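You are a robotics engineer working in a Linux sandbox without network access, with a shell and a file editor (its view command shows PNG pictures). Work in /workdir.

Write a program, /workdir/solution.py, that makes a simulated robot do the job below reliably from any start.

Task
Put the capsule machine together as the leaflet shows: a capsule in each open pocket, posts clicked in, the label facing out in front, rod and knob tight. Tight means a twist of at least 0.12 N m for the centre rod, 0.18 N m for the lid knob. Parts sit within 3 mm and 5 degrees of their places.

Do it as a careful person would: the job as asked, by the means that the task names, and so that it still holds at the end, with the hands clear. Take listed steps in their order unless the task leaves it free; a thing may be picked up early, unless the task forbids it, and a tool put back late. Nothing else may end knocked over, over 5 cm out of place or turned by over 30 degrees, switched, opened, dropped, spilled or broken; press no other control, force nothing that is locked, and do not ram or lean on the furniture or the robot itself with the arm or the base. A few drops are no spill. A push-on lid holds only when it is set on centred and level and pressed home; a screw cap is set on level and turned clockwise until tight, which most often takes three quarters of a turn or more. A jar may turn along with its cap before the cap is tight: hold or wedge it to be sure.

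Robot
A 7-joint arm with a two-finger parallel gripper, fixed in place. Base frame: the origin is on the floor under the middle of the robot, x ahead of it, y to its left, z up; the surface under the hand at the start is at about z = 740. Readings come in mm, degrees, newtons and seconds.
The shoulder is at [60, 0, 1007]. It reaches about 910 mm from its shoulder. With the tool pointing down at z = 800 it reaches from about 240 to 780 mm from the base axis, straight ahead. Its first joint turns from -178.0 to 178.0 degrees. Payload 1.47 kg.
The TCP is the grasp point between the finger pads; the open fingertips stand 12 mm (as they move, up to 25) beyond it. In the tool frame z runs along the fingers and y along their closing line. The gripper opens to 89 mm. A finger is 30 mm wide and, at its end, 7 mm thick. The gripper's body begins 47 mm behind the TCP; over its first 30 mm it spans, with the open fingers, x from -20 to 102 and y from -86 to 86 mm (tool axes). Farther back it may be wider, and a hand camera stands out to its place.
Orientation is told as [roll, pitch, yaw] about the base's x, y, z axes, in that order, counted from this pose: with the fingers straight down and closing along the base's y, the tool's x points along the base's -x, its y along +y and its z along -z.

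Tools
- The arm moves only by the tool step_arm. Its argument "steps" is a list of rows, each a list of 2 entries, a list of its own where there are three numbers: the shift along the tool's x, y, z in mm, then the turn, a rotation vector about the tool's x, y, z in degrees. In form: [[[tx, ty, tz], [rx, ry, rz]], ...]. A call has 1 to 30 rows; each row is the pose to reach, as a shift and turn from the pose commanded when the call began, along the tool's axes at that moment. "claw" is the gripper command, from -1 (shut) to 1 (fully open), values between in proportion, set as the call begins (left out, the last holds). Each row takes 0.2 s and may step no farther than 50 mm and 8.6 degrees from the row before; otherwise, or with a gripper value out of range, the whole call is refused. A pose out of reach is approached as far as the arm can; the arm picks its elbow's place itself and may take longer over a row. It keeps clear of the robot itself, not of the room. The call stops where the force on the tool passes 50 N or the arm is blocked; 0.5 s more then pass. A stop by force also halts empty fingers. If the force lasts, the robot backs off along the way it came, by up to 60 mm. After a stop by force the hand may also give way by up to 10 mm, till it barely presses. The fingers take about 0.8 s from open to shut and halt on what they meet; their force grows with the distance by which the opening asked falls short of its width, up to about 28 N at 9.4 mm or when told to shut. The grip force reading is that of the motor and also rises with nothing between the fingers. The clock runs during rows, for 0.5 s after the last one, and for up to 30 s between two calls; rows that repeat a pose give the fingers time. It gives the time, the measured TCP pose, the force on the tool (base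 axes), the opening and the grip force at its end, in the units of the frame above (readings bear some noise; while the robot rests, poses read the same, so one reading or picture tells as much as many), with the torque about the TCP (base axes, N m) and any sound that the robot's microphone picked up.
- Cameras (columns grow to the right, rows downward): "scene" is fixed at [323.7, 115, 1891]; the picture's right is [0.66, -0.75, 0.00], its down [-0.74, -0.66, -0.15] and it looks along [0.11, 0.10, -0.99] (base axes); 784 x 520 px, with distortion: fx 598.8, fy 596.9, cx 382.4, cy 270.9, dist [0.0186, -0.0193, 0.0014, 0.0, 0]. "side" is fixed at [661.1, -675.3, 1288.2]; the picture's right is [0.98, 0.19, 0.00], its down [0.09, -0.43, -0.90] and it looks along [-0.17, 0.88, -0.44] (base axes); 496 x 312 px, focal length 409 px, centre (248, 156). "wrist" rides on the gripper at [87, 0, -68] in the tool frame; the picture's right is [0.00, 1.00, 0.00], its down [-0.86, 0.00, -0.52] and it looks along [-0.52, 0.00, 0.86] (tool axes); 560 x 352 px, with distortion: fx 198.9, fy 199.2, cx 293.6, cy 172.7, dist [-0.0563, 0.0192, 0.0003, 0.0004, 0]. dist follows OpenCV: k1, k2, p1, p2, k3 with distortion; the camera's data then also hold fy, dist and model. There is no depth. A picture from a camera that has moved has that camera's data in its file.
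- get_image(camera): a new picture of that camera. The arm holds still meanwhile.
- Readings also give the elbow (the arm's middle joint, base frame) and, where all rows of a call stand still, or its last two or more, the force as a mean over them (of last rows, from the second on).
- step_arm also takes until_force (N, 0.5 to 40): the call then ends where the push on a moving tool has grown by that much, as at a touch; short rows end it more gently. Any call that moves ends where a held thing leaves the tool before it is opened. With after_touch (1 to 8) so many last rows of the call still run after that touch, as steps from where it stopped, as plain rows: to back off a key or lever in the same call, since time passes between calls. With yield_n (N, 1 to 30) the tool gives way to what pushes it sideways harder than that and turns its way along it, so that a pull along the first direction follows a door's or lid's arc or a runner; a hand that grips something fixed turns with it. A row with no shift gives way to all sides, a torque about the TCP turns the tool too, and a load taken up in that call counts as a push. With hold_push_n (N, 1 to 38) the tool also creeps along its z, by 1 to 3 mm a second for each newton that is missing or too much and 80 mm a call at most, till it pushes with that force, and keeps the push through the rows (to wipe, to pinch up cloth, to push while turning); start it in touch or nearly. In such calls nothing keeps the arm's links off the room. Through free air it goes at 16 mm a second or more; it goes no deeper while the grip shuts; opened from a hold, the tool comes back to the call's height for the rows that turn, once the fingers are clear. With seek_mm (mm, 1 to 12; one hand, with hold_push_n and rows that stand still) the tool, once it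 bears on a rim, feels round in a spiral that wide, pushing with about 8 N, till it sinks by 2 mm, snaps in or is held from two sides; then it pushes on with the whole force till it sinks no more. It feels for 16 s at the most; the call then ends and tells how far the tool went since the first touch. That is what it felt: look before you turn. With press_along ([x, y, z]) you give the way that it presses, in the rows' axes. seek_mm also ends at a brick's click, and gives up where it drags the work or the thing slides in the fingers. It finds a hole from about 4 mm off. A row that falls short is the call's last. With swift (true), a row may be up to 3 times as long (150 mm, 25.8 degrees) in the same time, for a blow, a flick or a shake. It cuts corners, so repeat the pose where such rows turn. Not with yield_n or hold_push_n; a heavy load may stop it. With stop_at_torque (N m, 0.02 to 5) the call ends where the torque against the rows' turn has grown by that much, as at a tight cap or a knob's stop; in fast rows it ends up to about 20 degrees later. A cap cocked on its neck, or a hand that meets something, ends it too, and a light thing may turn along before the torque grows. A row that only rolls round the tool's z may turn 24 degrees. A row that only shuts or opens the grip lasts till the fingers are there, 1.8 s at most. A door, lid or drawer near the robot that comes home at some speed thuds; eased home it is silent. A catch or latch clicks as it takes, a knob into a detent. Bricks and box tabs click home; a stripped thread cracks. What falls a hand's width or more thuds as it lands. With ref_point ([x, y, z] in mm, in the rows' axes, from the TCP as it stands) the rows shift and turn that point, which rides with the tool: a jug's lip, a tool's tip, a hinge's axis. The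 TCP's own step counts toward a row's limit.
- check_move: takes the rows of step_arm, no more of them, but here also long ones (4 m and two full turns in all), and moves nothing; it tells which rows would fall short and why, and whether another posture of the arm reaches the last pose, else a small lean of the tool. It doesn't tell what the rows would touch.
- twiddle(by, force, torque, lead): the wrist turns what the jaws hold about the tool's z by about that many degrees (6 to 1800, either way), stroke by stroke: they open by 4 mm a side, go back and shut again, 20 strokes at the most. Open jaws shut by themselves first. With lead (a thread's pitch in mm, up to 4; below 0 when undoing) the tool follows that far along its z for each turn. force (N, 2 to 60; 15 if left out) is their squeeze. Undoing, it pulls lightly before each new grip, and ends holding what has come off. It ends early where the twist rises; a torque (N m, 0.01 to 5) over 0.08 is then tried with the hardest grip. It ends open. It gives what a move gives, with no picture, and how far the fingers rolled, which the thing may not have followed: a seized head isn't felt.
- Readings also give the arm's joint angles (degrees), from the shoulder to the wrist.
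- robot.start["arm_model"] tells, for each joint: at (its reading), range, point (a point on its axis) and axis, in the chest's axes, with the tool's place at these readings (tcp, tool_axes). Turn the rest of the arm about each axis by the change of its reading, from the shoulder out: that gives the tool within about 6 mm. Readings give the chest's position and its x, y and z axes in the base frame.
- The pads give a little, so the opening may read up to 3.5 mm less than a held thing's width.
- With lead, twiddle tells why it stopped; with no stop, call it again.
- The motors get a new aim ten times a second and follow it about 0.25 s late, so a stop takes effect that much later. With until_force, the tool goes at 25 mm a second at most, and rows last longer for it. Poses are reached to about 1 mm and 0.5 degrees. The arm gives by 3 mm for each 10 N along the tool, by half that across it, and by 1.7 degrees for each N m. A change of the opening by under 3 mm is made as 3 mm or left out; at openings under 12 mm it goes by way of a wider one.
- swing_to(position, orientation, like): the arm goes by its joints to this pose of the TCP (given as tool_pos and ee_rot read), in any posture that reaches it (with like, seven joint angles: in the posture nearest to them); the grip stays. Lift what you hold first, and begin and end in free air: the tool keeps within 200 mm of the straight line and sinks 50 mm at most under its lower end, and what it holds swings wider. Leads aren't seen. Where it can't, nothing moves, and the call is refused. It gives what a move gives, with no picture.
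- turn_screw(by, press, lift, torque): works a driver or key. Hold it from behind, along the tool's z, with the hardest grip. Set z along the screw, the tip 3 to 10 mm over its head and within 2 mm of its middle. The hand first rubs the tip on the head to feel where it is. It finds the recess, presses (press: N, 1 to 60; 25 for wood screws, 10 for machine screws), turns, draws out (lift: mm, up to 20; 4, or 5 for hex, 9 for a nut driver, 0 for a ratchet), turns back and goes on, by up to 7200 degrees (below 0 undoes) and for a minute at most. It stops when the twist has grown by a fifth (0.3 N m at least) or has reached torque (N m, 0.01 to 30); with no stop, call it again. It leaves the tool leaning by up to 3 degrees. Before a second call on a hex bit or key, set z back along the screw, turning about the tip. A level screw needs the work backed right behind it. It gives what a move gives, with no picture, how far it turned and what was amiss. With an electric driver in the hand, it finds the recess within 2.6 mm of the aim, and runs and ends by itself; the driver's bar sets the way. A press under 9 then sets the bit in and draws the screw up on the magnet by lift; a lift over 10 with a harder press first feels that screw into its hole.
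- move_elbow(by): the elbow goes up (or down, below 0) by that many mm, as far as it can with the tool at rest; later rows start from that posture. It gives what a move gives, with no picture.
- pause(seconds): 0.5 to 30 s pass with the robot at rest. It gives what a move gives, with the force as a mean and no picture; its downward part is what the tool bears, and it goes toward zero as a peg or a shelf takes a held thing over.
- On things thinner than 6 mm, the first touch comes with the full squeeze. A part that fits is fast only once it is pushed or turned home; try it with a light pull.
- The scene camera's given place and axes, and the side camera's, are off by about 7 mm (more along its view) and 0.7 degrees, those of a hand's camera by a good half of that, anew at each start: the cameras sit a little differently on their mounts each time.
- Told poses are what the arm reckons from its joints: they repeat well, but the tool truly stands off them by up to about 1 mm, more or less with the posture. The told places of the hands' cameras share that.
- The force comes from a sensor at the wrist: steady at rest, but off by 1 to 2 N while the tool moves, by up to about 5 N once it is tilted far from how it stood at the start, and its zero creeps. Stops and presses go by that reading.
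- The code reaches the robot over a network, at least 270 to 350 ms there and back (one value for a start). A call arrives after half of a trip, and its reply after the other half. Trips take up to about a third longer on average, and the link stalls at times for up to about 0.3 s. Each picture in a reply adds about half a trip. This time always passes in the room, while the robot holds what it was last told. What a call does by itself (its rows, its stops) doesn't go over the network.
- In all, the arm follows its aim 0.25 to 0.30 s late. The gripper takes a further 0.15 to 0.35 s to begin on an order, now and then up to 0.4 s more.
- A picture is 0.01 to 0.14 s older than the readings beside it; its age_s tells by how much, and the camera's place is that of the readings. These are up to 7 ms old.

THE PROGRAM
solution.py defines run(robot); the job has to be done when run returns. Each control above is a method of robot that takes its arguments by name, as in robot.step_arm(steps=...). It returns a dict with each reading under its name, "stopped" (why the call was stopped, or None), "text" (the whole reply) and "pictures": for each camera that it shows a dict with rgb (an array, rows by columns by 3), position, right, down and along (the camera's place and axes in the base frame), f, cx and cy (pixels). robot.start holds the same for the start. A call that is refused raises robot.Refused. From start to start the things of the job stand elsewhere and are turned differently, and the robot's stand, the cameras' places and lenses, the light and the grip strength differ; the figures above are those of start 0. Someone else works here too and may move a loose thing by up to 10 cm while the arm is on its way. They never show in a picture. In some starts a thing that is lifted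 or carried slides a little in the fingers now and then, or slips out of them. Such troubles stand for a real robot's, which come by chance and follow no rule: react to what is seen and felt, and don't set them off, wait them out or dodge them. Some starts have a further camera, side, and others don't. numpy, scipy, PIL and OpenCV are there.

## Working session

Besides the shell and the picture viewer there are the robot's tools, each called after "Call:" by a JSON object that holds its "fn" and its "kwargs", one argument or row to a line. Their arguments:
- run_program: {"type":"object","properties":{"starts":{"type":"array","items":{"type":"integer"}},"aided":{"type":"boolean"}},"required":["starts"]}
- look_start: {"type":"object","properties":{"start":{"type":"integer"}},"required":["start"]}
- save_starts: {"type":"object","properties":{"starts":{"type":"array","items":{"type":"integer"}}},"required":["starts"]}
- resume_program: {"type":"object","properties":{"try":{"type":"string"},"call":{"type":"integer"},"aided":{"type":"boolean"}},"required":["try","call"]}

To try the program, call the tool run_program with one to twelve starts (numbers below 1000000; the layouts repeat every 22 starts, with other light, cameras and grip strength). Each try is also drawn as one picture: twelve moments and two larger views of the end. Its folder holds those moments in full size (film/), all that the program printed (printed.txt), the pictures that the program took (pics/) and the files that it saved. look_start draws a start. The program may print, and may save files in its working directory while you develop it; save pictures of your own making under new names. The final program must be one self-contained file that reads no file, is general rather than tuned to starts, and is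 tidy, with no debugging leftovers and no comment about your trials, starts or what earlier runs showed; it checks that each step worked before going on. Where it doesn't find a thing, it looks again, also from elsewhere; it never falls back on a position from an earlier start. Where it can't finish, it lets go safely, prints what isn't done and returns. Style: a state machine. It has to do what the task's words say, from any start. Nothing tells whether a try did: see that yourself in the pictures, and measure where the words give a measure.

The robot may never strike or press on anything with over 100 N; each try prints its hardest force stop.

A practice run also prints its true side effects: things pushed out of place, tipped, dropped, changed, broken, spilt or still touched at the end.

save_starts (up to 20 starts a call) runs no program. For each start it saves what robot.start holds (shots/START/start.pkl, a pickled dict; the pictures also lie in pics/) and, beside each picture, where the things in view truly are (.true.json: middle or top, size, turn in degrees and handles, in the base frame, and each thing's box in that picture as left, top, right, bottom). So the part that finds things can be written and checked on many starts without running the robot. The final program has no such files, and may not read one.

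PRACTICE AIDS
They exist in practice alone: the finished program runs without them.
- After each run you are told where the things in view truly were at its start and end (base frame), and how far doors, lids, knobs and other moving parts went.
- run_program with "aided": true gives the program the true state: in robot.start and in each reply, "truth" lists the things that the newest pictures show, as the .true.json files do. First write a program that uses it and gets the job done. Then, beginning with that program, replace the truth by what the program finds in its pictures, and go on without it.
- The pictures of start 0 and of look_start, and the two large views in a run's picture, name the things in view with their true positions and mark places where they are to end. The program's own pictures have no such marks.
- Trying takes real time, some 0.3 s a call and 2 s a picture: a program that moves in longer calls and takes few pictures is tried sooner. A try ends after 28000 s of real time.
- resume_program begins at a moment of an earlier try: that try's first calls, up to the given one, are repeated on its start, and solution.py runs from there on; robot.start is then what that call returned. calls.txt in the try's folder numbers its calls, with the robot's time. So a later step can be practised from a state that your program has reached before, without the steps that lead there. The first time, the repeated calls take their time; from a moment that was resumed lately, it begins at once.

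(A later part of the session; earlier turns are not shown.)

```bash
cd /workdir && cat dev/src/5_arm.py dev/src/6_plan.py
```

```text
# ---------------------------------------------------------------- the arm

WIDE_OPEN = 88.8
TRAVEL_ROOM = 30.0
UNREACHED = -999.0


class Setback(Exception):
    """A step did not go as it should."""


class Kinematics:
    """The arm's joints, for many poses at a time."""

    def __init__(self, start):
        model = start["arm_model"]
        chest, tool = np.eye(4), np.eye(4)
        chest[:3] = np.c_[np.transpose(start["chest axes"]), start["chest position"]]
        tool[:3] = np.c_[np.transpose(model["tool_axes"]), model["tcp"]]
        self.tool = chest @ tool
        self.rest, self.limits = np.array(model["at"]), np.array(model["range"])
        self.points = carry(chest, model["point"])
        self.axes = unit(np.array(model["axis"]) @ chest[:3, :3].T)
        self.shoulder = self.points[0]

    def azimuth(self, point):
        away = point - self.shoulder
        return np.degrees(np.arctan2(away[..., 1], away[..., 0]))

    def forward(self, joints):
        """Tool poses, and a point and the direction of each joint's axis."""
        turn, shift = np.tile(np.eye(3), (len(joints), 1, 1)), np.zeros((len(joints), 3))
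        points, axes = [], []
        for point, axis, angles in zip(self.points, self.axes, (joints - self.rest).T):
            points.append(turn @ point + shift)
            axes.append(turn @ axis)
            turn = turn @ Rotation.from_rotvec(np.outer(angles, axis), degrees=True).as_matrix()
            shift = points[-1] - turn @ point
        poses = np.tile(np.eye(4), (len(joints), 1, 1))
        poses[:, :3, :3], poses[:, :3, 3] = turn, shift
        return poses @ self.tool, np.stack(points, 1), np.stack(axes, 1)

    def solve(self, poses):
        """Joint angles with the elbow up, and how many degrees they keep from their limits."""
        poses = np.array(poses)
        joints = np.tile([0.0, 20, 0, 100, 0, 60, 0], (len(poses), 1))
        joints[:, 0] = self.azimuth(poses[:, :3, 3] - 200 * poses[:, :3, 2])
        yaws = np.arctan2(-poses[:, 1, 0] - poses[:, 0, 1], poses[:, 1, 1] - poses[:, 0, 0])
        joints[:, 6] = (joints[:, 0] - np.degrees(yaws)) % 360 - 180
        free = [0, 1, 3, 4, 5, 6]
        for _ in range(25):
            now, points, axes = self.forward(joints)
            turn = Rotation.from_matrix(poses[:, :3, :3] @ now[:, :3, :3].transpose(0, 2, 1)).as_rotvec()
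            miss = np.c_[(poses - now)[:, :3, 3] / 300, turn]
            if abs(miss).max() < 1e-3:
                break
            slopes = np.dstack([np.cross(axes, now[:, None, :3, 3] - points) / 300, axes])[:, free]
            stiffness = slopes @ slopes.transpose(0, 2, 1) + 1e-4 * np.eye(6)
            step = np.degrees(np.linalg.solve(stiffness, slopes @ miss[..., None])[..., 0])
            joints[:, free] += step / np.maximum(abs(step).max(1, keepdims=True) / 20, 1)
            joints[:, 3] = np.maximum(joints[:, 3], 28)
        joints[:, 6] = (joints[:, 6] + 180) % 360 - 180
        low, high = self.limits.T.copy()
        low[[1, 3, 5]] = -38, 34, 10    # short of the robot's body, of a stretched elbow and wrist
        margin = np.minimum(joints - low, high - joints).min(1) - 2
        return joints, np.where(abs(miss).max(1) < 3e-3, margin, UNREACHED)

    def room(self, joints, things):
        """Distance from the wrist and the forearm to things and to the table."""
        _, points, axes = self.forward(joints)
        wrist, flange = points[:, 5], points[:, 6]
        middles = np.stack([*(wrist - k * axes[:, 4] for k in range(0, 300, 60)),
                            *(flange - k * axes[:, 6] for k in (0, 50, 100)),
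                            *(wrist + k * axes[:, 5] for k in (-40, 40))], 1)
        return np.minimum(distance_to(middles, things), middles[..., 2] - TABLE).min(1) - 55


def joint_path(first, last):
    return np.linspace(first, last, int(abs((last - first) * [3, 2, 1, 2, 1, 1, 1]).max() / 7) + 2)


def room_for(points, tools, things):
    """For each tool pose, the distance from points that ride on it to things and to the table."""
    tools = np.array(tools)
    moved = points @ tools[:, :3, :3].transpose(0, 2, 1) + tools[:, None, :3, 3]
    return np.minimum(distance_to(moved, things, TRAVEL_ROOM + 5), moved[..., 2] - TABLE).min(1)


class Arm:
    def __init__(self, robot):
        self.robot = robot
        self.kinematics = Kinematics(robot.start)
        self.gripped = 0.0    # the width of the part that is being carried
        self.sounds = ""
        self.take_note(robot.start)
        self.aim = self.pose    # the commanded pose, from which rows count
        self.camera = Camera()
        self.camera.mount = inverse(self.pose) @ Picture(robot.start["pictures"]["wrist"], self.camera).told

    def take_note(self, reply):
        self.reply = reply
        self.pose = frame(*reply["tool_pos"], *reply["ee_rot"][::-1]) @ POINT_DOWN
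        self.joints = np.array(reply["joint angles"])
        self.opening = reply["gripper_width"]
        self.stopped = reply["stopped"] or ""
        self.sounds += " ".join(line for line in reply["text"].splitlines() if line.startswith("heard"))
        if self.gripped and ("left the tool" in self.stopped or self.opening < 0.4 * self.gripped):
            self.gripped, self.aim = 0.0, self.pose
            raise Setback("it slipped out of the fingers")

    def picture(self):
        return Picture(self.robot.get_image(camera="wrist")["pictures"]["wrist"], self.camera, self.opening)

    def follow(self, poses, opening=None, **options):
        """Goes through poses and tells whether it got to the last without being stopped."""
        if opening is not None:
            options["claw"] = float(np.clip(2 * opening / WIDE_OPEN - 1, -1, 1))
        for first in range(0, len(poses), 30):
            changes = [inverse(self.aim) @ pose for pose in poses[first:first + 30]]
            rows = [[change[:3, 3].round(3).tolist(), turn_of(change).round(3).tolist()] for change in changes]
            self.take_note(self.robot.step_arm(steps=rows, **options))
            self.aim = self.aim @ changes[-1]
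            distance, angle = gap(self.aim, self.pose)
            if self.stopped or "hold_push_n" in options or distance > 5 or angle > 3:
                self.aim = self.pose
                return False
        return True

    def move(self, target, step=25.0, **options):
        return self.follow(between(self.aim, target, step, 6), **options)

    def set_jaws(self, opening):
        self.follow([self.aim], opening)

    def call(self, control, **arguments):
        self.take_note(getattr(self.robot, control)(**arguments))
        self.aim = self.pose

    def torque_about(self, axis):
        """The torque on the tool about the upright line through a pose."""
        lever = (self.pose - axis)[:3, 3] / 1000
        return self.reply["moment"][2] + np.cross(lever, self.reply["ft_force"])[2]

    def swing(self, joints, target):
        """Goes by the joints, in legs short enough to stay near the straight line."""
        legs = int(abs(joints[0] - self.joints[0]) // 70) + 1
        stations = np.linspace(self.joints, joints, legs + 1)[1:]
        for station, pose in zip(stations, [*self.kinematics.forward(stations)[0][:-1], target]):
            try:
                self.call("swing_to", position=pose[:3, 3].tolist(), orientation=angles_of(pose @ POINT_DOWN),
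                          like=station.tolist())
            except self.robot.Refused:
                return False
            if self.stopped or gap(pose, self.pose)[0] > 8:
                return False
            self.aim = pose
        return True

    def glide(self, joints, target):
        """Goes the way of a swing, but gently, row by row."""
        first = self.posture_at(self.aim)
        poses = [*self.kinematics.forward(joint_path(first, joints))[0][1:-1], target]
        return self.follow([row for a, b in zip([self.aim, *poses], poses) for row in between(a, b, 35, 8)])

    def posture_at(self, pose):
        """Joint angles for a pose near the present one."""
        (joints,), (margin,) = self.kinematics.solve([pose])
        joints[6] += 360 * np.round((self.joints[6] - joints[6]) / 360)
        return joints if margin > UNREACHED else self.joints

    def raised(self, pose, level):
        """A pose lifted to a level and drawn in as far as the reach demands, with its joints."""
        inward = -heading(self.kinematics.azimuth(pose[:3, 3]))
        lift = max(level - pose[2, 3], 0)
        poses = [shifted(pose, lift * UP + k * inward) for k in np.r_[0:lift + 11:10, -10:-60:-10]]
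        joints, margin = self.kinematics.solve(poses)
        reached = margin > np.clip(self.kinematics.solve([pose])[1][0] - 2, UNREACHED, -1)
        first = np.argmax(reached)
        return (poses[first], joints[first]) if reached[first] else (None, None)

    def travel(self, target, things, load=np.zeros((0, 3))):
        """Goes to a pose over the things, as low as leaves room for the arm, the hand and its load."""
        skin = hand(self.opening).skin
        points = np.vstack([skin, load])

        def is_free(riders, a, b, wanted):
            room = room_for(riders, [a, *between(a, b, 15, 5)], things)
            return room.min() > min(room[0], room[-1], wanted) - 1.5

        distance, angle = gap(self.aim, target)
        if distance < 120 and angle < 30 and is_free(points, self.aim, target, 15):
            near = abs(self.kinematics.solve([target])[0][0, 6] - self.joints[6]) < 90
            if near and self.move(target):
                return
        for level in min(self.aim[2, 3], target[2, 3]) + np.arange(0, 450, 25):
            start, (end, last) = self.raised(self.aim, level)[0], self.raised(target, level)
            if start is None or end is None:
                continue
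            path = joint_path(self.posture_at(start), last)
            if (self.kinematics.room(path, things).min() > 15
                    and room_for(points, self.kinematics.forward(path)[0], things).min() > TRAVEL_ROOM
                    and is_free(skin, end, target, 0)):
                break
        else:
            raise Setback("there is no free way for the arm")
        if gap(self.aim, start)[0] > 1 and not self.move(start, 35):
            raise Setback(f"the arm was stopped as it rose: {self.stopped}")
        usual, other = (self.glide, self.swing) if self.gripped else (self.swing, self.glide)
        if not usual(last, end) and ("force" in self.stopped or "blocked" in self.stopped or not other(last, end)):
            raise Setback(f"the arm was stopped on its way: {self.stopped}")
        if gap(end, target)[0] > 0.1 and not self.move(target):
            raise Setback(f"the arm was stopped as it came down: {self.stopped}")

    def viewpoint(self, point, distance, yaw, things, pitches=(0, 20, 40, 55, 70)):
        """A free pose within reach that aims the camera at a point, as near to a yaw as may be."""
        options = sorted(itertools.product(range(-180, 180, 15), pitches),
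                         key=lambda option: abs(option[0]) + 0.8 * abs(option[1] - pitches[0]))
        sight = frame(*carry(self.camera.mount, [0, -0.1 * distance, distance]))
        points = hand(WIDE_OPEN).skin
        for rise in (0, 50, 100, 160):
            poses = [frame(*(point + rise * UP), yaw + turn, pitch) @ POINT_DOWN @ inverse(sight)
                     for turn, pitch in options]
            for pose, joints, margin in zip(poses, *self.kinematics.solve(poses)):
                if (margin > 3 and self.kinematics.room(joints[None], things)[0] > 20
                        and room_for(points, [pose], things)[0] > 20):
                    return pose
        raise Setback("there is no place to look from")

    def look_at(self, point, distance, yaw, things, **options):
        self.travel(self.viewpoint(point, distance, yaw, things, **options), things)
        return self.picture()


# ---------------------------------------------------------------- choosing a grip

class Handling:
    """How a shape is gripped and set in."""

    def __init__(self, widths, floor, catches, holds=(), handle=(0, 0), draw=25, proud=0.0, torque=None):
        self.widths = widths      # the width between the jaws for each yaw of the hand, the best first
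        self.floor = floor        # how low on the standing part the fingertips go
        self.catches = catches    # heights over its place at which it may catch on a rim
        self.holds = holds        # point, yaw and width of further grips, for when it lies awkwardly
        self.handle = handle      # where on it the fingers meet
        self.draw = draw          # how far it is first lifted straight up
        self.proud = proud        # how high it stands before it is clicked or screwed home
        self.torque = torque      # the twist, in N m, from which on it is tight


HANDLING = {
    DRAWER: Handling({0: 6, 90: 31.6}, 52, (90, 6), [((0, 0, 62), 0, 6), ((0, 0, 60), 90, 31.6),
                                                     ((0, 0, 18), 90, 38.4)]),
    MECHANISM: Handling({0: 28.6, 180: 28.6}, 36, (58, 50),
                        [((0, 2, 42), 0, 28.6), ((0, 0, 32), 90, 59), ((0, -10, 35), 90, 60)], handle=(0, 2)),
    DECK: Handling({yaw: 20 for yaw in range(0, 360, 90)}, 8, (6,)),
    WHEEL: Handling({0: 29}, 13, (23,)),
    BRUSH: Handling({90: 6, 270: 6, 0: 35.4, 180: 35.4}, 22, (13,),
                    [((2, 0, 30), 0, 35.4), ((0, 0, 17.7), 90, 37.8)], handle=(2, 0)),
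    CAPSULE: Handling({0: 29.5}, 13.5, (10,), [((0, 0, 19), 0, 29.5)]),
    ROD: Handling({0: 7.5}, 132, (58, 51), [((0, 0, 92), 0, 7), ((0, 0, 71), 0, 22)], draw=55, proud=6.3, torque=0.12),
    POST: Handling({0: 18}, 86, (12,), [((0, 0, z), 0, 18) for z in (95, 60, 35)], proud=2.0),
    PANE: Handling({0: 3, 180: 3}, 75, (100,), [((x, 0, 88), 0, 3) for x in (0, -50, 50)]),
    LID: Handling({yaw: 40 for yaw in range(0, 90, 15)}, 13.5, (38, 7)),
    KNOB: Handling({0: 28}, 4, (12.4,), [((0, 0, 11), 0, 28)], proud=4.4, torque=0.18),
}


class Grip:
    """The hand at a hold on a part, with the point of the pads that lies aside and inset from their tip."""

    def __init__(self, shape, hold, width, aside=0.0, inset=0.0, cost=0.0):
        self.width, self.cost = width, cost
        self.wide, self.loose = (width + 11 + 3 * (width > 4), max(width + 7, 14)) if width else (0, 0)
        self.pinch = frame(aside, 0, tip_length(width) - inset)
        self.tool = hold @ POINT_DOWN @ inverse(self.pinch)
        points = carry(inverse(self.tool), shape.skin)
        self.depth = tip_length(width) - points[abs(points[:, 0]) < 25, 2].min()


@lru_cache(maxsize=None)
def grips(shape):
    """All grips that keep the hand clear of the part itself, the most trusted first."""
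    handling, found = HANDLING[shape], []
    inset = min(15, (shape.height - handling.floor) / 2)
    tilts = [0] if shape is CAPSULE else range(-60, 61, 5)
    for tilt, (yaw, width) in itertools.product(tilts, handling.widths.items()):
        aside = (15 - inset) * min(1, abs(tilt) / 25)    # a leaning finger holds with its lower corner
        height = handling.floor + heading(abs(tilt)) @ [inset, 15 - aside, 0]
        cost = 0.15 * abs(tilt) + 2 * (tilt != 0) + 4 * (width != next(iter(handling.widths.values())))
        found.append(Grip(shape, frame(*handling.handle, height, yaw, tilt), width, -np.sign(tilt) * aside, inset, cost))
    for (point, yaw, width), turn, tilt, (aside, inset) in itertools.product(
            handling.holds, (0, 180), range(-135, 136, 15), [(0, 13), (0, 7), (-9, 6), (9, 6)]):
        if not turn or shape in (MECHANISM, BRUSH, PANE):
            cost = 12 + 0.05 * abs(tilt) + 0.2 * abs(aside) - 0.3 * inset
            found.append(Grip(shape, frame(*point, yaw + turn, tilt), width, aside, inset, cost))
    clear = [grip for grip in found if shape.distance(carry(grip.tool, hand(grip.wide).skin)).min() > 0.3
             and hand(grip.width + 2).distance(carry(inverse(grip.tool), shape.skin)).min() > 0]
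    return sorted(clear, key=lambda grip: grip.cost)


def look_alikes(pose, symmetry):
    if not symmetry and tilt_of(pose) > 3:    # start a round thing from where its y axis is level
        pose = pose @ frame(yaw=np.degrees(np.arctan2(pose[2, 1], pose[2, 0])))
    return [pose @ frame(yaw=turn) for turn in np.arange(0, 360, 360 / (symmetry or 24))]


def best_station(kinematics, poses, grip, opening, rise, things):
    """Of a part's poses, the one that leaves most room to the hand as it holds, lifts and backs off."""
    best = -np.inf, None
    points = np.vstack([hand(opening).skin, hand(grip.width).skin[::3]])
    tools = np.array(poses) @ grip.tool
    poses = np.array(poses)[(tools[:, 2, :3] @ points.T).min(1) + tools[:, 2, 3] > TABLE + 0.5]
    if not len(poses):
        return best
    paths = np.stack([*(frame(z=k * rise) @ poses @ grip.tool for k in (0, 0.5, 1)),
                      *(poses @ grip.tool @ frame(z=-k * (grip.depth + 20)) for k in (0.3, 0.6, 1))], 1)
    joints, margins = kinematics.solve(paths.reshape(-1, 4, 4))
    for pose, path, angles, margin in zip(poses, paths, joints.reshape(-1, 6, 7), margins.reshape(-1, 6)):
        if margin.min() < 0 or np.ptp(angles[:, 6]) > 90:
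            continue
        ease = 0.2 * min(margin.min(), 20) - 0.005 * abs(angles[0, 6])
        if ease + 8 > best[0] and room_for(points, path[:1], things)[0] > 0.5:
            room = min(room_for(points, path, things).min(), kinematics.room(angles, things).min() - 15, 8)
            if room > 0.5 and ease + room_worth(room) > best[0]:
                best = ease + room_worth(room), pose
    return best


def room_worth(room):
    return np.interp(room, [0, 2, 8], [-4, 4, 8])


def choose_grip(kinematics, shape, options, sources, targets, rise, things):
    """Of some grips, the one that serves best at both ends, with its source and target."""
    best = -np.inf, None
    for grip in options:
        if best[1] and grip.cost > min(best[1][0].cost + 10, 24 - best[0]):
            break
        taking, source = best_station(kinematics, sources, grip, grip.wide, HANDLING[shape].draw, things)
        if taking + 12 - grip.cost > best[0]:
            giving, target = best_station(kinematics, targets, grip, grip.loose, rise, things)
            if taking + giving - grip.cost > best[0]:
                best = taking + giving - grip.cost, (grip, source, target)
    if best[1]: log(f"plan score {best[0]:.1f} grip {show(best[1][0].tool @ POINT_DOWN)} pinch {best[1][0].pinch[[0, 2], 3].round()}")  #D
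    return best[1]


def free_spots(table, shoulder, things, near, count=3):
    """Points on the table with much room round them, in easy reach and not far from a point."""
    grid = table_grid(table, 25, 80)
    room = distance_to(grid + 10 * UP, things, 130)
    reach = np.linalg.norm((grid - shoulder)[:, :2], axis=1)
    worth = room - 0.08 * np.linalg.norm(grid - near, axis=1) - 0.5 * np.maximum(abs(reach - 560) - 70, 0)
    spots = []
    for _ in range(count):
        spots.append(grid[worth.argmax()])
        worth[np.linalg.norm(grid - spots[-1], axis=1) < 100] = -np.inf
    return spots


def laid_on(shape, point, attitude):
    """The pose in which a part with this attitude rests on a point."""
    points = carry(attitude, shape.skin)
    return shifted(attitude, point - [*points[:, :2].mean(0), points[:, 2].min()])


def fingertips_on(shape):
    """The shut fingers set on a part's top, upright or leaning on one corner."""
    return [Grip(shape, frame(z=shape.height, pitch=tilt), 0, -15 * np.sign(tilt))
            for tilt in sorted(range(-40, 41, 5), key=abs)]


# ---------------------------------------------------------------- a pane that lies flat
# It is wider than the jaws open. So its foot is laid against a side of the rack, and one pad lifts
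# its top edge till both fingers get round it. A wall's frame has its y axis pointing into the rack.

RAISED_PANE = frame(roll=35)
RAISING_OPENING = 26.0
RAISING_WAY = [(97.5, 1, 8), (96, 6, 15), (94, 15, 30), (82, 38, 35)]    # distance, elevation, lean of the pad


def walls(rack):
    return [rack @ frame(yaw=yaw) @ frame(offset, -distance)
            for yaw, distance, offsets in ((0, 80, (0, -50, 50)), (180, 80, (0, -50, 50)),
                                           (90, 142.5, (0,)), (270, 142.5, (0,))) for offset in offsets]


def laid_at(wall, pane, distance):
    """The pose of a flat pane, with the same side up, whose foot lies at a distance from a wall."""
    return wall @ frame(0, -distance, 1.5, roll=90) @ frame(yaw=180 * (pane[2, 1] < 0))


def raising_pose(wall, tool, distance, elevation, lean):
    """The hand, turned like tool, with the tip of its outer pad at a distance and elevation from a wall's foot."""
    side = np.sign(tool[:3, 1] @ wall[:3, 1])
    return (wall @ frame(roll=-elevation) @ frame(y=-distance, roll=elevation + lean) @ frame(yaw=90 - 90 * side)
            @ POINT_DOWN @ frame(0, side * RAISING_OPENING / 2, -tip_length(RAISING_OPENING)))


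def sliding_way(shape, start, goal, via):
    """Poses of a part that slides to a point, turns there and slides on to a goal."""
    middle, end = carry(start, shape.middle), carry(goal, shape.middle)
    turn = yaw_of(goal @ inverse(start))
    corners = [frame(*middle[:2]), frame(*via[:2]), frame(*via[:2], yaw=turn), frame(*end[:2], yaw=turn)]
    way = [pose for a, b in zip(corners, corners[1:]) for pose in between(a, b, 10, 5)]
    return np.array([corners[0], *way]) @ inverse(corners[0]) @ start


def pressing_way(kinematics, moves, point, opening, things):
    """Tool poses that keep the fingertips on a point of a sliding part, with the most room; None if there are none."""
    best = 0.0, None
    for yaw in range(0, 360, 30):
        tools = moves @ frame(*point, yaw) @ POINT_DOWN @ frame(z=-tip_length(opening))
        joints, margins = kinematics.solve(tools)
        if margins.min() > 0 and abs(np.diff(joints[:, 6])).max() < 90:
            room = room_for(hand(opening).skin, frame(z=3) @ tools, things)
            best = max(best, (room.mean() * (room.min() > 0), tools), key=lambda entry: entry[0])
    return best[1]


def hindrance(shape, way, things):
    """How long a sliding way is and how much of it leads through things, tall ones above all."""
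    points = np.array([carry(pose, thinned(shape.skin, 80)) for pose in way])
    total = len(way)
    for height, weight in ((3, 10), (28, 50)):
        points[..., 2] = TABLE + height
        total += weight * (distance_to(points, things, 5).min(1) < 3).sum()
    return total
```

```bash
cd /workdir && sed -n 1,400p dev/src/7_job.py
```

```text
# ---------------------------------------------------------------- the parts and where they are

DECK_TOP = 99.0
THREAD_PITCH = 1.0
SEEN = 0.45    # the least quality of a fit that counts where a thing is expected
SURE = 0.6     # and where it is not


class Part:
    def __init__(self, name, shape, place=None, slot=None, base=None, symmetry=None):
        self.name, self.shape = name, shape
        self.place = place    # where it belongs, in the body's frame
        self.seat = place     # where it was seen to sit, in the body's frame
        self.slot = slot      # where it waits, in the rack's frame
        self.base = base      # the part with some play that it goes onto
        self.symmetry = shape.symmetry if symmetry is None else symmetry
        self.pose = None      # in the base frame, while it is not in the machine
        self.seated = False
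        self.done = False


def leaflet_order():
    deck = Part("deck plate", DECK, frame(z=DECK_TOP - 5))
    wheel = Part("capsule wheel", WHEEL, frame(z=DECK_TOP), base=deck)
    lid = Part("lid", LID, frame(z=193))
    return [
        Part("coin drawer", DRAWER, frame(-32, -12, 10)),
        Part("coin mechanism", MECHANISM, frame(-30, -72.6, 42)),
        deck,
        wheel,
        Part("brush plate", BRUSH, frame(38, 0, DECK_TOP), base=deck),
        *[Part(f"capsule {i}", CAPSULE, frame(*POCKETS[i], DECK_TOP), base=wheel) for i in (1, 2, 3)],
        Part("centre rod", ROD, frame(z=71), ROD_SLOT, base=deck),
        *[Part(f"post {i + 1}", POST, frame(*SOCKETS[i], 88), POST_SLOTS[i]) for i in range(4)],
        Part("front pane", PANE, frame(0, -71, 100), PANE_SLOTS[0], symmetry=1),
        *[Part(f"plain pane {i}", PANE, frame(yaw=90 * i) @ frame(0, -71, 100), PANE_SLOTS[i])
          for i in (1, 2, 3)],
        lid,
        Part("lid knob", KNOB, frame(z=218.6), base=lid),
    ]


def stands_on_table(pose):
    return tilt_of(pose) < 4 and abs(pose[2, 3] - TABLE) < 2.5


class Scene:
    """What is known about the things on the table."""

    def __init__(self):
        self.table = None
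        self.body, self.leaflet = Part("machine body", BODY), Part("leaflet", LEAFLET)
        self.rack = Part("rack", RACK)
        self.parts = leaflet_order()
        self.everything = [self.body, self.leaflet, self.rack, Part("brush stand", STAND), *self.parts]

    def things(self, *left_out):
        return [(p.shape, self.body.pose @ p.seat if p.seated else p.pose)
                for p in self.everything if p.pose is not None and p not in left_out]

    def place_of(self, part):
        play = part.base.seat @ inverse(part.base.place) if part.base else np.eye(4)
        return self.body.pose @ play @ part.place

    def slots_for(self, part):
        return [self.rack.pose @ p.slot for p in self.parts if p.shape is part.shape and p.slot is not None]

    def in_rack(self, part, pose):
        return tilt_of(pose) < 9 and any(gap(pose, slot)[0] < 6 for slot in self.slots_for(part))

    def free_slots(self, part):
        taken = [rider.pose for rider in self.riders(self.rack) if rider is not part]
        return [slot for slot in self.slots_for(part) if all(gap(slot, pose)[0] > 6 for pose in taken)]

    def riders(self, thing):
        if thing is self.rack:
            return [p for p in self.parts if not p.seated and p.pose is not None and self.in_rack(p, p.pose)]
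        return [p for p in self.parts if p.seated and thing is self.body]

    def put(self, thing, pose):
        """Notes a thing's new pose; what stands in the rack goes along with it."""
        if thing is self.rack and thing.pose is not None:
            pose = min(look_alikes(pose, 2), key=lambda alike: gap(alike, thing.pose)[1])
            for rider in self.riders(thing):
                rider.pose = pose @ inverse(thing.pose) @ rider.pose
        thing.pose = pose

    def take_stock(self, pictures, shapes=tuple(PATCHES), left_out=None):
        """Finds whatever stands on the table and does not show where it is believed to be."""
        for shape, thing in itertools.product(shapes, self.everything):
            if thing.shape is not shape or thing.seated or thing is left_out or (shape is BODY and self.is_covered()):
                continue
            others, needed = self.things(thing, left_out, *self.riders(thing)), SEEN
            if thing.pose is not None:
                views = by_view(pictures, thing.pose[:3, 3])
                pose, quality = locate(views, shape, [thing.pose], 6, others=others) if views else (thing.pose, 1.0)
                if quality > SEEN:
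                    self.put(thing, thing.pose if thing is self.body and gap(pose, thing.pose)[0] < 2 else pose)
                    continue
                needed = max(SEEN, quality + 0.2)
            found = sightings(pictures, shape, self.table, others)
            log(f"stock {thing.name} {show(found[0][0]) if found else None} q {[round(q, 2) for _, q in found[:3]]}")  #D
            if found and found[0][1] > needed:
                self.put(thing, facing_front(pictures, found[0][0]) if thing is self.body else found[0][0])

    def is_covered(self):
        return any(part.seated for part in self.parts if part.shape is LID)

    def fill_rack(self, pictures):
        """Tells from the label, if that shows, which way the rack stands and where its contents are."""
        options = list(itertools.product(look_alikes(self.rack.pose, 2), PANE_SLOTS, look_alikes(np.eye(4), 2)))
        shares = [label_share(pictures, rack @ slot @ turn) for rack, slot, turn in options]
        log(f"label {np.argmax(shares)} {np.sort(np.round(shares, 2))[-2:]}")  #D
        if max(shares) < 0.15:
            return False
        self.rack.pose, slot, turn = options[np.argmax(shares)]
        slots = [slot @ turn, *(other for other in PANE_SLOTS if other is not slot)]
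        for pane, slot in zip((p for p in self.parts if p.shape is PANE), slots):
            pane.slot = slot
        for part in self.parts:
            if part.slot is not None:
                part.pose = self.rack.pose @ part.slot
        return True

    def track(self, thing, pictures, part):
        """Follows small shifts of the body or the rack; tells whether it is still there, as far as that shows."""
        if self.is_covered() or (part.shape is LID and len(pictures) == 1):
            return True
        pose, quality = refine(pictures, BODY if thing is self.body else SLOTTED_RACK, thing.pose,
                               (2, 2, 0, 0, 0, 1), self.things(thing), reaches=(5, 3, 2, 1.5, 1.2))
        log(f"body q {quality:.2f} {thing.name} {show(inverse(thing.pose) @ pose)}")  #D
        if quality > SEEN:
            self.put(thing, pose)
        return quality > SEEN or len(by_view(pictures, thing.pose[:3, 3] + thing.shape.height * UP)) == 0

    def measure(self, pictures, part, guess):
        """Fits a loose part near a pose, with as much freedom as its way of resting leaves it."""
        shape, others = part.shape, self.things(part)
        if part.slot is not None and tilt_of(guess) < 7:
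            level = TABLE + part.slot[2, 3] if self.in_rack(part, guess) else guess[2, 3]
            foot = frame(*carry(guess, [0, 0, 7])[:2], level + 7, yaw_of(guess))
            if shape is PANE:
                leaning = [foot @ frame(roll=lean) @ frame(z=-7) for lean in np.arange(-6.5, 6.6, 0.5)]
                starts, spread = search(pictures[0], shape, leaning, 1, 8), (2, 0.7, 0, 1, 0, 1)
            else:
                starts, spread = search(pictures[0], shape, [foot @ frame(z=-7)], 9), (3, 3, 0, 1, 1, 2)
            pose, quality = max((refine(pictures, shape, start, spread, others, foot, (2, 1.5, 1.2, 1.2))
                                 for start in starts), key=lambda fit: fit[1], default=(guess, 0.0))
            if shape is not PANE:
                pose = frame(*carry(pose, [0, 0, shape.height - 13])[:2], level, yaw_of(pose))
        else:
            level = stands_on_table(guess) and shape is not BRUSH
            start = frame(*guess[:2, 3], TABLE, yaw_of(guess)) if level else guess
            middle = frame(*carry(start, shape.middle))
            starts = [middle @ frame(yaw=turn) @ inverse(middle) @ start for turn in (0, -5, 5, -10, 10)]
            pose, quality = locate(pictures, shape, starts, 8, ON_TABLE if level else ANY_WAY, others)
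        if len(pictures) > 1:
            free = refine(pictures, shape, pose, (4, 4, 4, 3, 3, 3), others, reaches=(5, 4, 3, 2, 1.5, 1.2))
            pose, quality = free if free[1] > max(quality + 0.15, SURE) else (pose, quality)
        if not part.symmetry:
            pose = pose @ frame(yaw=yaw_of(inverse(pose) @ guess))
        return pose, quality

    def sits_in_place(self, pictures, part):
        """Whether the pictures show a part at its place; if so, notes just how it sits."""
        place, proud = self.place_of(part), HANDLING[part.shape].proud
        spread, others = (2, 2, 0, 0, 0, 3 * bool(part.symmetry)), self.things(part)
        starts = [shifted(place, rise * UP) for rise in np.linspace(proud, 0, int(proud / 2) + 1)]
        starts += search(pictures[0], part.shape, starts, 3)
        pose, quality = max((refine(pictures, part.shape, start, spread, others) for start in starts),
                            key=lambda fit: fit[1] - 0.03 * np.linalg.norm((fit[0] - place)[:2, 3]))
        log(f"placed q {quality:.2f} {show(inverse(place) @ pose)}", pictures, [(part.shape, pose)])  #D
        pose[2, 3] = place[2, 3]
        distance, angle = gap(pose, place)
        part.seated = quality > SEEN and distance < 3 + bool(proud) and angle < 6
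        if part.seated:
            part.seat, part.pose = inverse(self.body.pose) @ pose, pose
        return part.seated

    def likeliest(self, pictures, part, guesses, decoys):
        """The best fit near any of guesses. Edges of other things don't count, nor do poses within them."""
        shape, others = part.shape, self.things(part)
        masks = {picture: unexplained(picture, others, self.table) for picture in pictures}
        best = None, 0.0
        for guess in guesses:
            views = by_view(pictures, carry(guess, shape.middle))[:3]
            if not views:
                continue
            pose, quality = self.measure(views, part, guess)
            points = [carry(pose, visible_edges(p, shape, pose, others)[0]) for p in views]
            own = np.concatenate([p.lookup(masks[p], p.project(shown)) for p, shown in zip(views, points)])
            skin = carry(pose, shape.skin)
            support = min(distance_to(skin, others, 30).min(), skin[:, 2].min() - TABLE)
            quality *= min(1.0, own.sum() / (0.5 * len(own) + 10)) * np.interp(support, [-6, -2, 8, 20], [0.3, 1, 1, 0.3])
            quality *= 0.7 ** sum(np.linalg.norm(carry(pose, shape.middle) - decoy) < 10 for decoy in decoys)
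            best = max(best, (pose, quality), key=lambda fit: fit[1])
        return best

    def seek(self, pictures, part, decoys, random):
        """The likeliest pose of a part that may be anywhere, and its quality."""
        for rider in self.riders(self.rack):
            views = by_view(pictures, carry(rider.pose, rider.shape.middle))[:3]
            pose, quality = self.measure(views, rider, rider.pose) if views and rider is not part else (None, 0.0)
            if quality > SEEN and self.in_rack(rider, pose):
                rider.pose = pose
        shape, others = part.shape, self.things(part)
        guesses = [shifted(self.place_of(part), HANDLING[shape].proud * UP), *self.free_slots(part)]
        if part.pose is not None:
            guesses.append(part.pose)
        if part.slot is None:
            guesses += [pose for pose, _ in sightings(pictures, shape, self.table, others)[:3]]
        pose, quality = self.likeliest(pictures, part, guesses, decoys)
        if quality < 0.75:
            hunted = self.likeliest(pictures, part, hunt(pictures, shape, self.table, others, random), decoys)
            pose, quality = hunted if hunted[1] > quality + 0.05 else (pose, quality)
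        log(f"search {quality:.2f} {pose is not None and show(pose)}", pictures, [(shape, pose)] * (pose is not None))  #D
        return pose, quality

    def way_round(self, pictures, part):
        """Which way round a found part lies, and the quality of the fit."""
        pose, quality = self.likeliest(pictures, part, flips(part.shape, part.pose), [])
        if part.shape is PANE and pose is not None:
            worth = (lambda flip: label_match(pictures, flip)) if part.symmetry == 1 else (lambda flip: flip[2, 2])
            pose = max(flips(PANE, pose), key=worth)
        log(f"confirm {quality:.2f} {pose is not None and show(pose)}", pictures, [(part.shape, pose)] * (pose is not None))  #D
        return pose, quality

# ---------------------------------------------------------------- the state machine

PATIENCE = 10    # setbacks with one part before the job is given up
HOVER = 16.0    # height over the first rim at which a carried part is measured
PECKS = [np.zeros(3), *(radius * heading(360 * k / count + 180 * (k % 2))
                        for radius, count in ((0.9, 4), (1.5, 8), (2.4, 12)) for k in range(count))]


class Job:
    """Each state is a method that returns the next state; a Setback leads to the state recover."""

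    def __init__(self, robot):
        self.robot, self.arm, self.scene = robot, Arm(robot), Scene()
        self.random = np.random.default_rng(0)
        self.part = None         # the part that is being fitted
        self.setbacks = 0        # with this part
        self.mishaps = 0         # setbacks since it was last picked up
        self.last_seen = None    # a point near which it should be
        self.decoys = []         # points at which something else looked like it
        self.grip = None
        self.held = None         # its pose in the tool's frame
        self.first_held = None   # the same as the fingers shut
        self.wall = None         # the side of the rack at which a flat pane lies
        self.source = None       # the pose from which it was taken
        self.turn = None         # which of its place's look-alike turns it goes to
        self.aside = None        # the pose at which it is put down instead, for a new grip
        self.misfit = False      # it has to come out of its place again

    def run(self):
        state = self.survey
        while state is not None:
            try:
                state = state()
            except (Setback, self.robot.Refused) as trouble:
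                log("SETBACK")  #D
                print(f"{self.part.name if self.part else 'survey'}: {trouble}")
                self.setbacks += 1
                state = self.recover if self.setbacks <= PATIENCE + 4 else None
        left = [part.name for part in self.scene.parts if not part.done]
        print("Not done: " + ", ".join(left) if left else "The capsule machine is assembled.")

    # ---- states

    def survey(self):
        """Looks over the table, calibrates the hand camera on the machine body and finds the parts."""
        arm, scene = self.arm, self.scene
        arm.camera.correction = np.eye(4)
        pictures = self.sweep()
        scene.table = table_outline(pictures)
        if scene.table is None:
            raise Setback("the table does not show")
        found = [fit for picture in pictures for fit in sightings([picture], BODY, scene.table, [])]
        body, support = calibrate(pictures, max(found, key=lambda fit: fit[1])[0]) if found else (None, 0.0)
        if support < SEEN:
            raise Setback("the machine body does not show")
        scene.body.pose = body
        scene.leaflet.pose = find_leaflet(pictures, scene.table, arm.kinematics.shoulder)
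        scene.take_stock(pictures, [RACK])
        if scene.rack.pose is None:
            raise Setback("the rack does not show")
        if not scene.fill_rack(pictures):
            loaded = [*scene.things(), (Shape([box(143, 80, 0, 170)]), scene.rack.pose)]
            pictures += [arm.look_at(carry(side, [0, 0, 80]), 300, yaw_of(side) + 90, loaded, pitches=(20, 0, 40))
                         for side in look_alikes(scene.rack.pose, 2)]
            if not scene.fill_rack(pictures):
                raise Setback("the label does not show")
        pictures += self.look_around(carry(body, [0, 0, 100]), 200, (135, 45, -45, -135))
        body, support = calibrate(pictures, body)
        if support < 0.6:
            raise Setback("the machine body does not show clearly")
        scene.body.pose = facing_front(pictures, body)
        log(f"calibrated {support:.2f} {show(arm.camera.correction)} body {show(scene.body.pose)} leaflet {scene.leaflet.pose is not None}")  #D
        scene.take_stock(pictures)
        return self.next_part

    def next_part(self):
        if self.part is not None:
            self.part.done = True
        checkpoint(self)  #D
        self.part = next((part for part in self.scene.parts if not part.done), None)
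        if self.part is None:
            return self.finish
        log(f"=== {self.part.name}")  #D
        self.setbacks, self.decoys, self.misfit, self.arm.sounds = 0, [], False, ""
        self.last_seen = None if self.part.pose is None else self.part.pose[:3, 3]
        return self.find if self.part.pose is None else self.approach

    def find(self):
        """Looks for the part all over the table and where it was last seen, then closely at what is found."""
        part, scene = self.part, self.scene
        wide = self.sweep()
        scene.take_stock(wide, left_out=part)
        close = [] if self.last_seen is None else self.look_closely()
        if self.sits_right(close):
            return self.secure
        part.pose, quality = scene.seek(close + wide, part, self.decoys, self.random)
        if quality < SEEN - 0.1:
            part.pose = None
            raise Setback("it does not show anywhere")
        middle = carry(part.pose, part.shape.middle)
        if not close or np.linalg.norm((middle - self.last_seen)[:2]) > 50:
            before, self.last_seen = self.last_seen, middle
            close = self.look_closely()
            self.last_seen = before
            if self.sits_right(close):
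                return self.secure
        part.pose, quality = scene.way_round(close, part)
        if quality < SURE - 0.025 * self.setbacks:
            part.pose = None
            self.decoys.append(middle)
            raise Setback("what looked like it is something else")
        self.last_seen = middle
        return self.approach

    def approach(self):
        """Measures the part from close by, and plans how to take it."""
        part, arm, scene = self.part, self.arm, self.scene
        if not self.plan(grips(part.shape)):
            return self.slide
        tool = part.pose @ self.grip.tool
        point, yaw = carry(tool, self.grip.pinch[:3, 3]), yaw_of(tool @ frame(yaw=90)) - 90
        yaws = [yaw]
        if part.shape is BRUSH or not stands_on_table(part.pose):
            yaws.insert(0, yaw + np.copysign(75, (arm.kinematics.azimuth(point) - yaw) % 360 - 180))
        pictures = [arm.look_at(point, 170, each, scene.things()) for each in yaws][::-1]
        if scene.in_rack(part, part.pose):
            scene.track(scene.rack, pictures, part)
        pose, quality = scene.measure(pictures, part, part.pose)
        log(f"close q {quality:.2f} change {show(inverse(part.pose) @ pose)} at {show(pose)}", pictures, [(part.shape, pose)])  #D
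        if quality < SEEN + 0.05 - 0.03 * self.setbacks:
            raise Setback("it is not where it was seen")
        distance, angle = gap(part.pose, pose)
        part.pose, self.last_seen = pose, carry(pose, part.shape.middle)
        if (distance > 3 or angle > 4 or tilt_of(pose) > TIPPED) and not self.plan(grips(part.shape)):
            return self.slide
        return self.grasp

    def slide(self):
        """Draws a part that cannot be gripped along by its top: a flat pane to the rack, others into the open."""
        part, arm, scene = self.part, self.arm, self.scene
        shape, others = part.shape, scene.things(part)
        middle = carry(part.pose, shape.middle)
        spots = free_spots(scene.table, arm.kinematics.shoulder, others, middle, 8)
        is_flat = shape is PANE and abs(part.pose[2, 1]) > 0.7
        if is_flat:
            turns = [flip for flip in flips(PANE, part.pose) if flip[2, 1] * part.pose[2, 1] > 0][:part.symmetry]
            options = list(itertools.product(filter(self.can_raise_at, walls(scene.rack.pose)), turns))
            for wall, pose in options:
                offset = inverse(laid_at(wall, pose, 6)) @ pose
                if (abs(offset[:3, 3]) < (20, 4, 12)).all() and abs(turn_of(offset)).max() < 7:
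                    part.pose, self.wall = pose, wall @ frame(carry(inverse(wall), middle)[0])
                    return self.raise_pane
            ways = [sliding_way(shape, pose, laid_at(wall, pose, 6), via) for wall, pose in options
                    for via in (middle, carry(wall, [0, -95, 0]), *spots)]
        else:
            goals = [shifted(part.pose, 70 * unit((spot - middle)[:2])) for spot in spots]
            ways = [sliding_way(shape, part.pose, goal, middle) for goal in goals]
        skin = carry(part.pose, shape.skin)
        top = middle + 2 * UP if is_flat else skin[skin[:, 2] > skin[:, 2].max() - 3].mean(0)
        opening = 60 * is_flat
        for way in sorted(ways, key=lambda each: hindrance(shape, each, others))[:6]:
            tools = pressing_way(arm.kinematics, way @ inverse(way[0]), top, opening, others)
            if tools is not None:
                break
        else:
            raise Setback("there is no way to grip it")
        log(f"slide {len(way)} hindrance {hindrance(shape, way, others)} to {show(way[-1])}")  #D
        arm.set_jaws(opening)
        arm.travel(shifted(tools[0], 30 * UP), scene.things())
        arm.move(shifted(tools[0], -6 * UP), 2, until_force=3)
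        for first in range(1, len(tools), 30):
            rows = [shifted(tool, (arm.aim - tool)[2, 3] * UP) for tool in tools[first:first + 30]]
            arm.follow(rows, hold_push_n=4)
```

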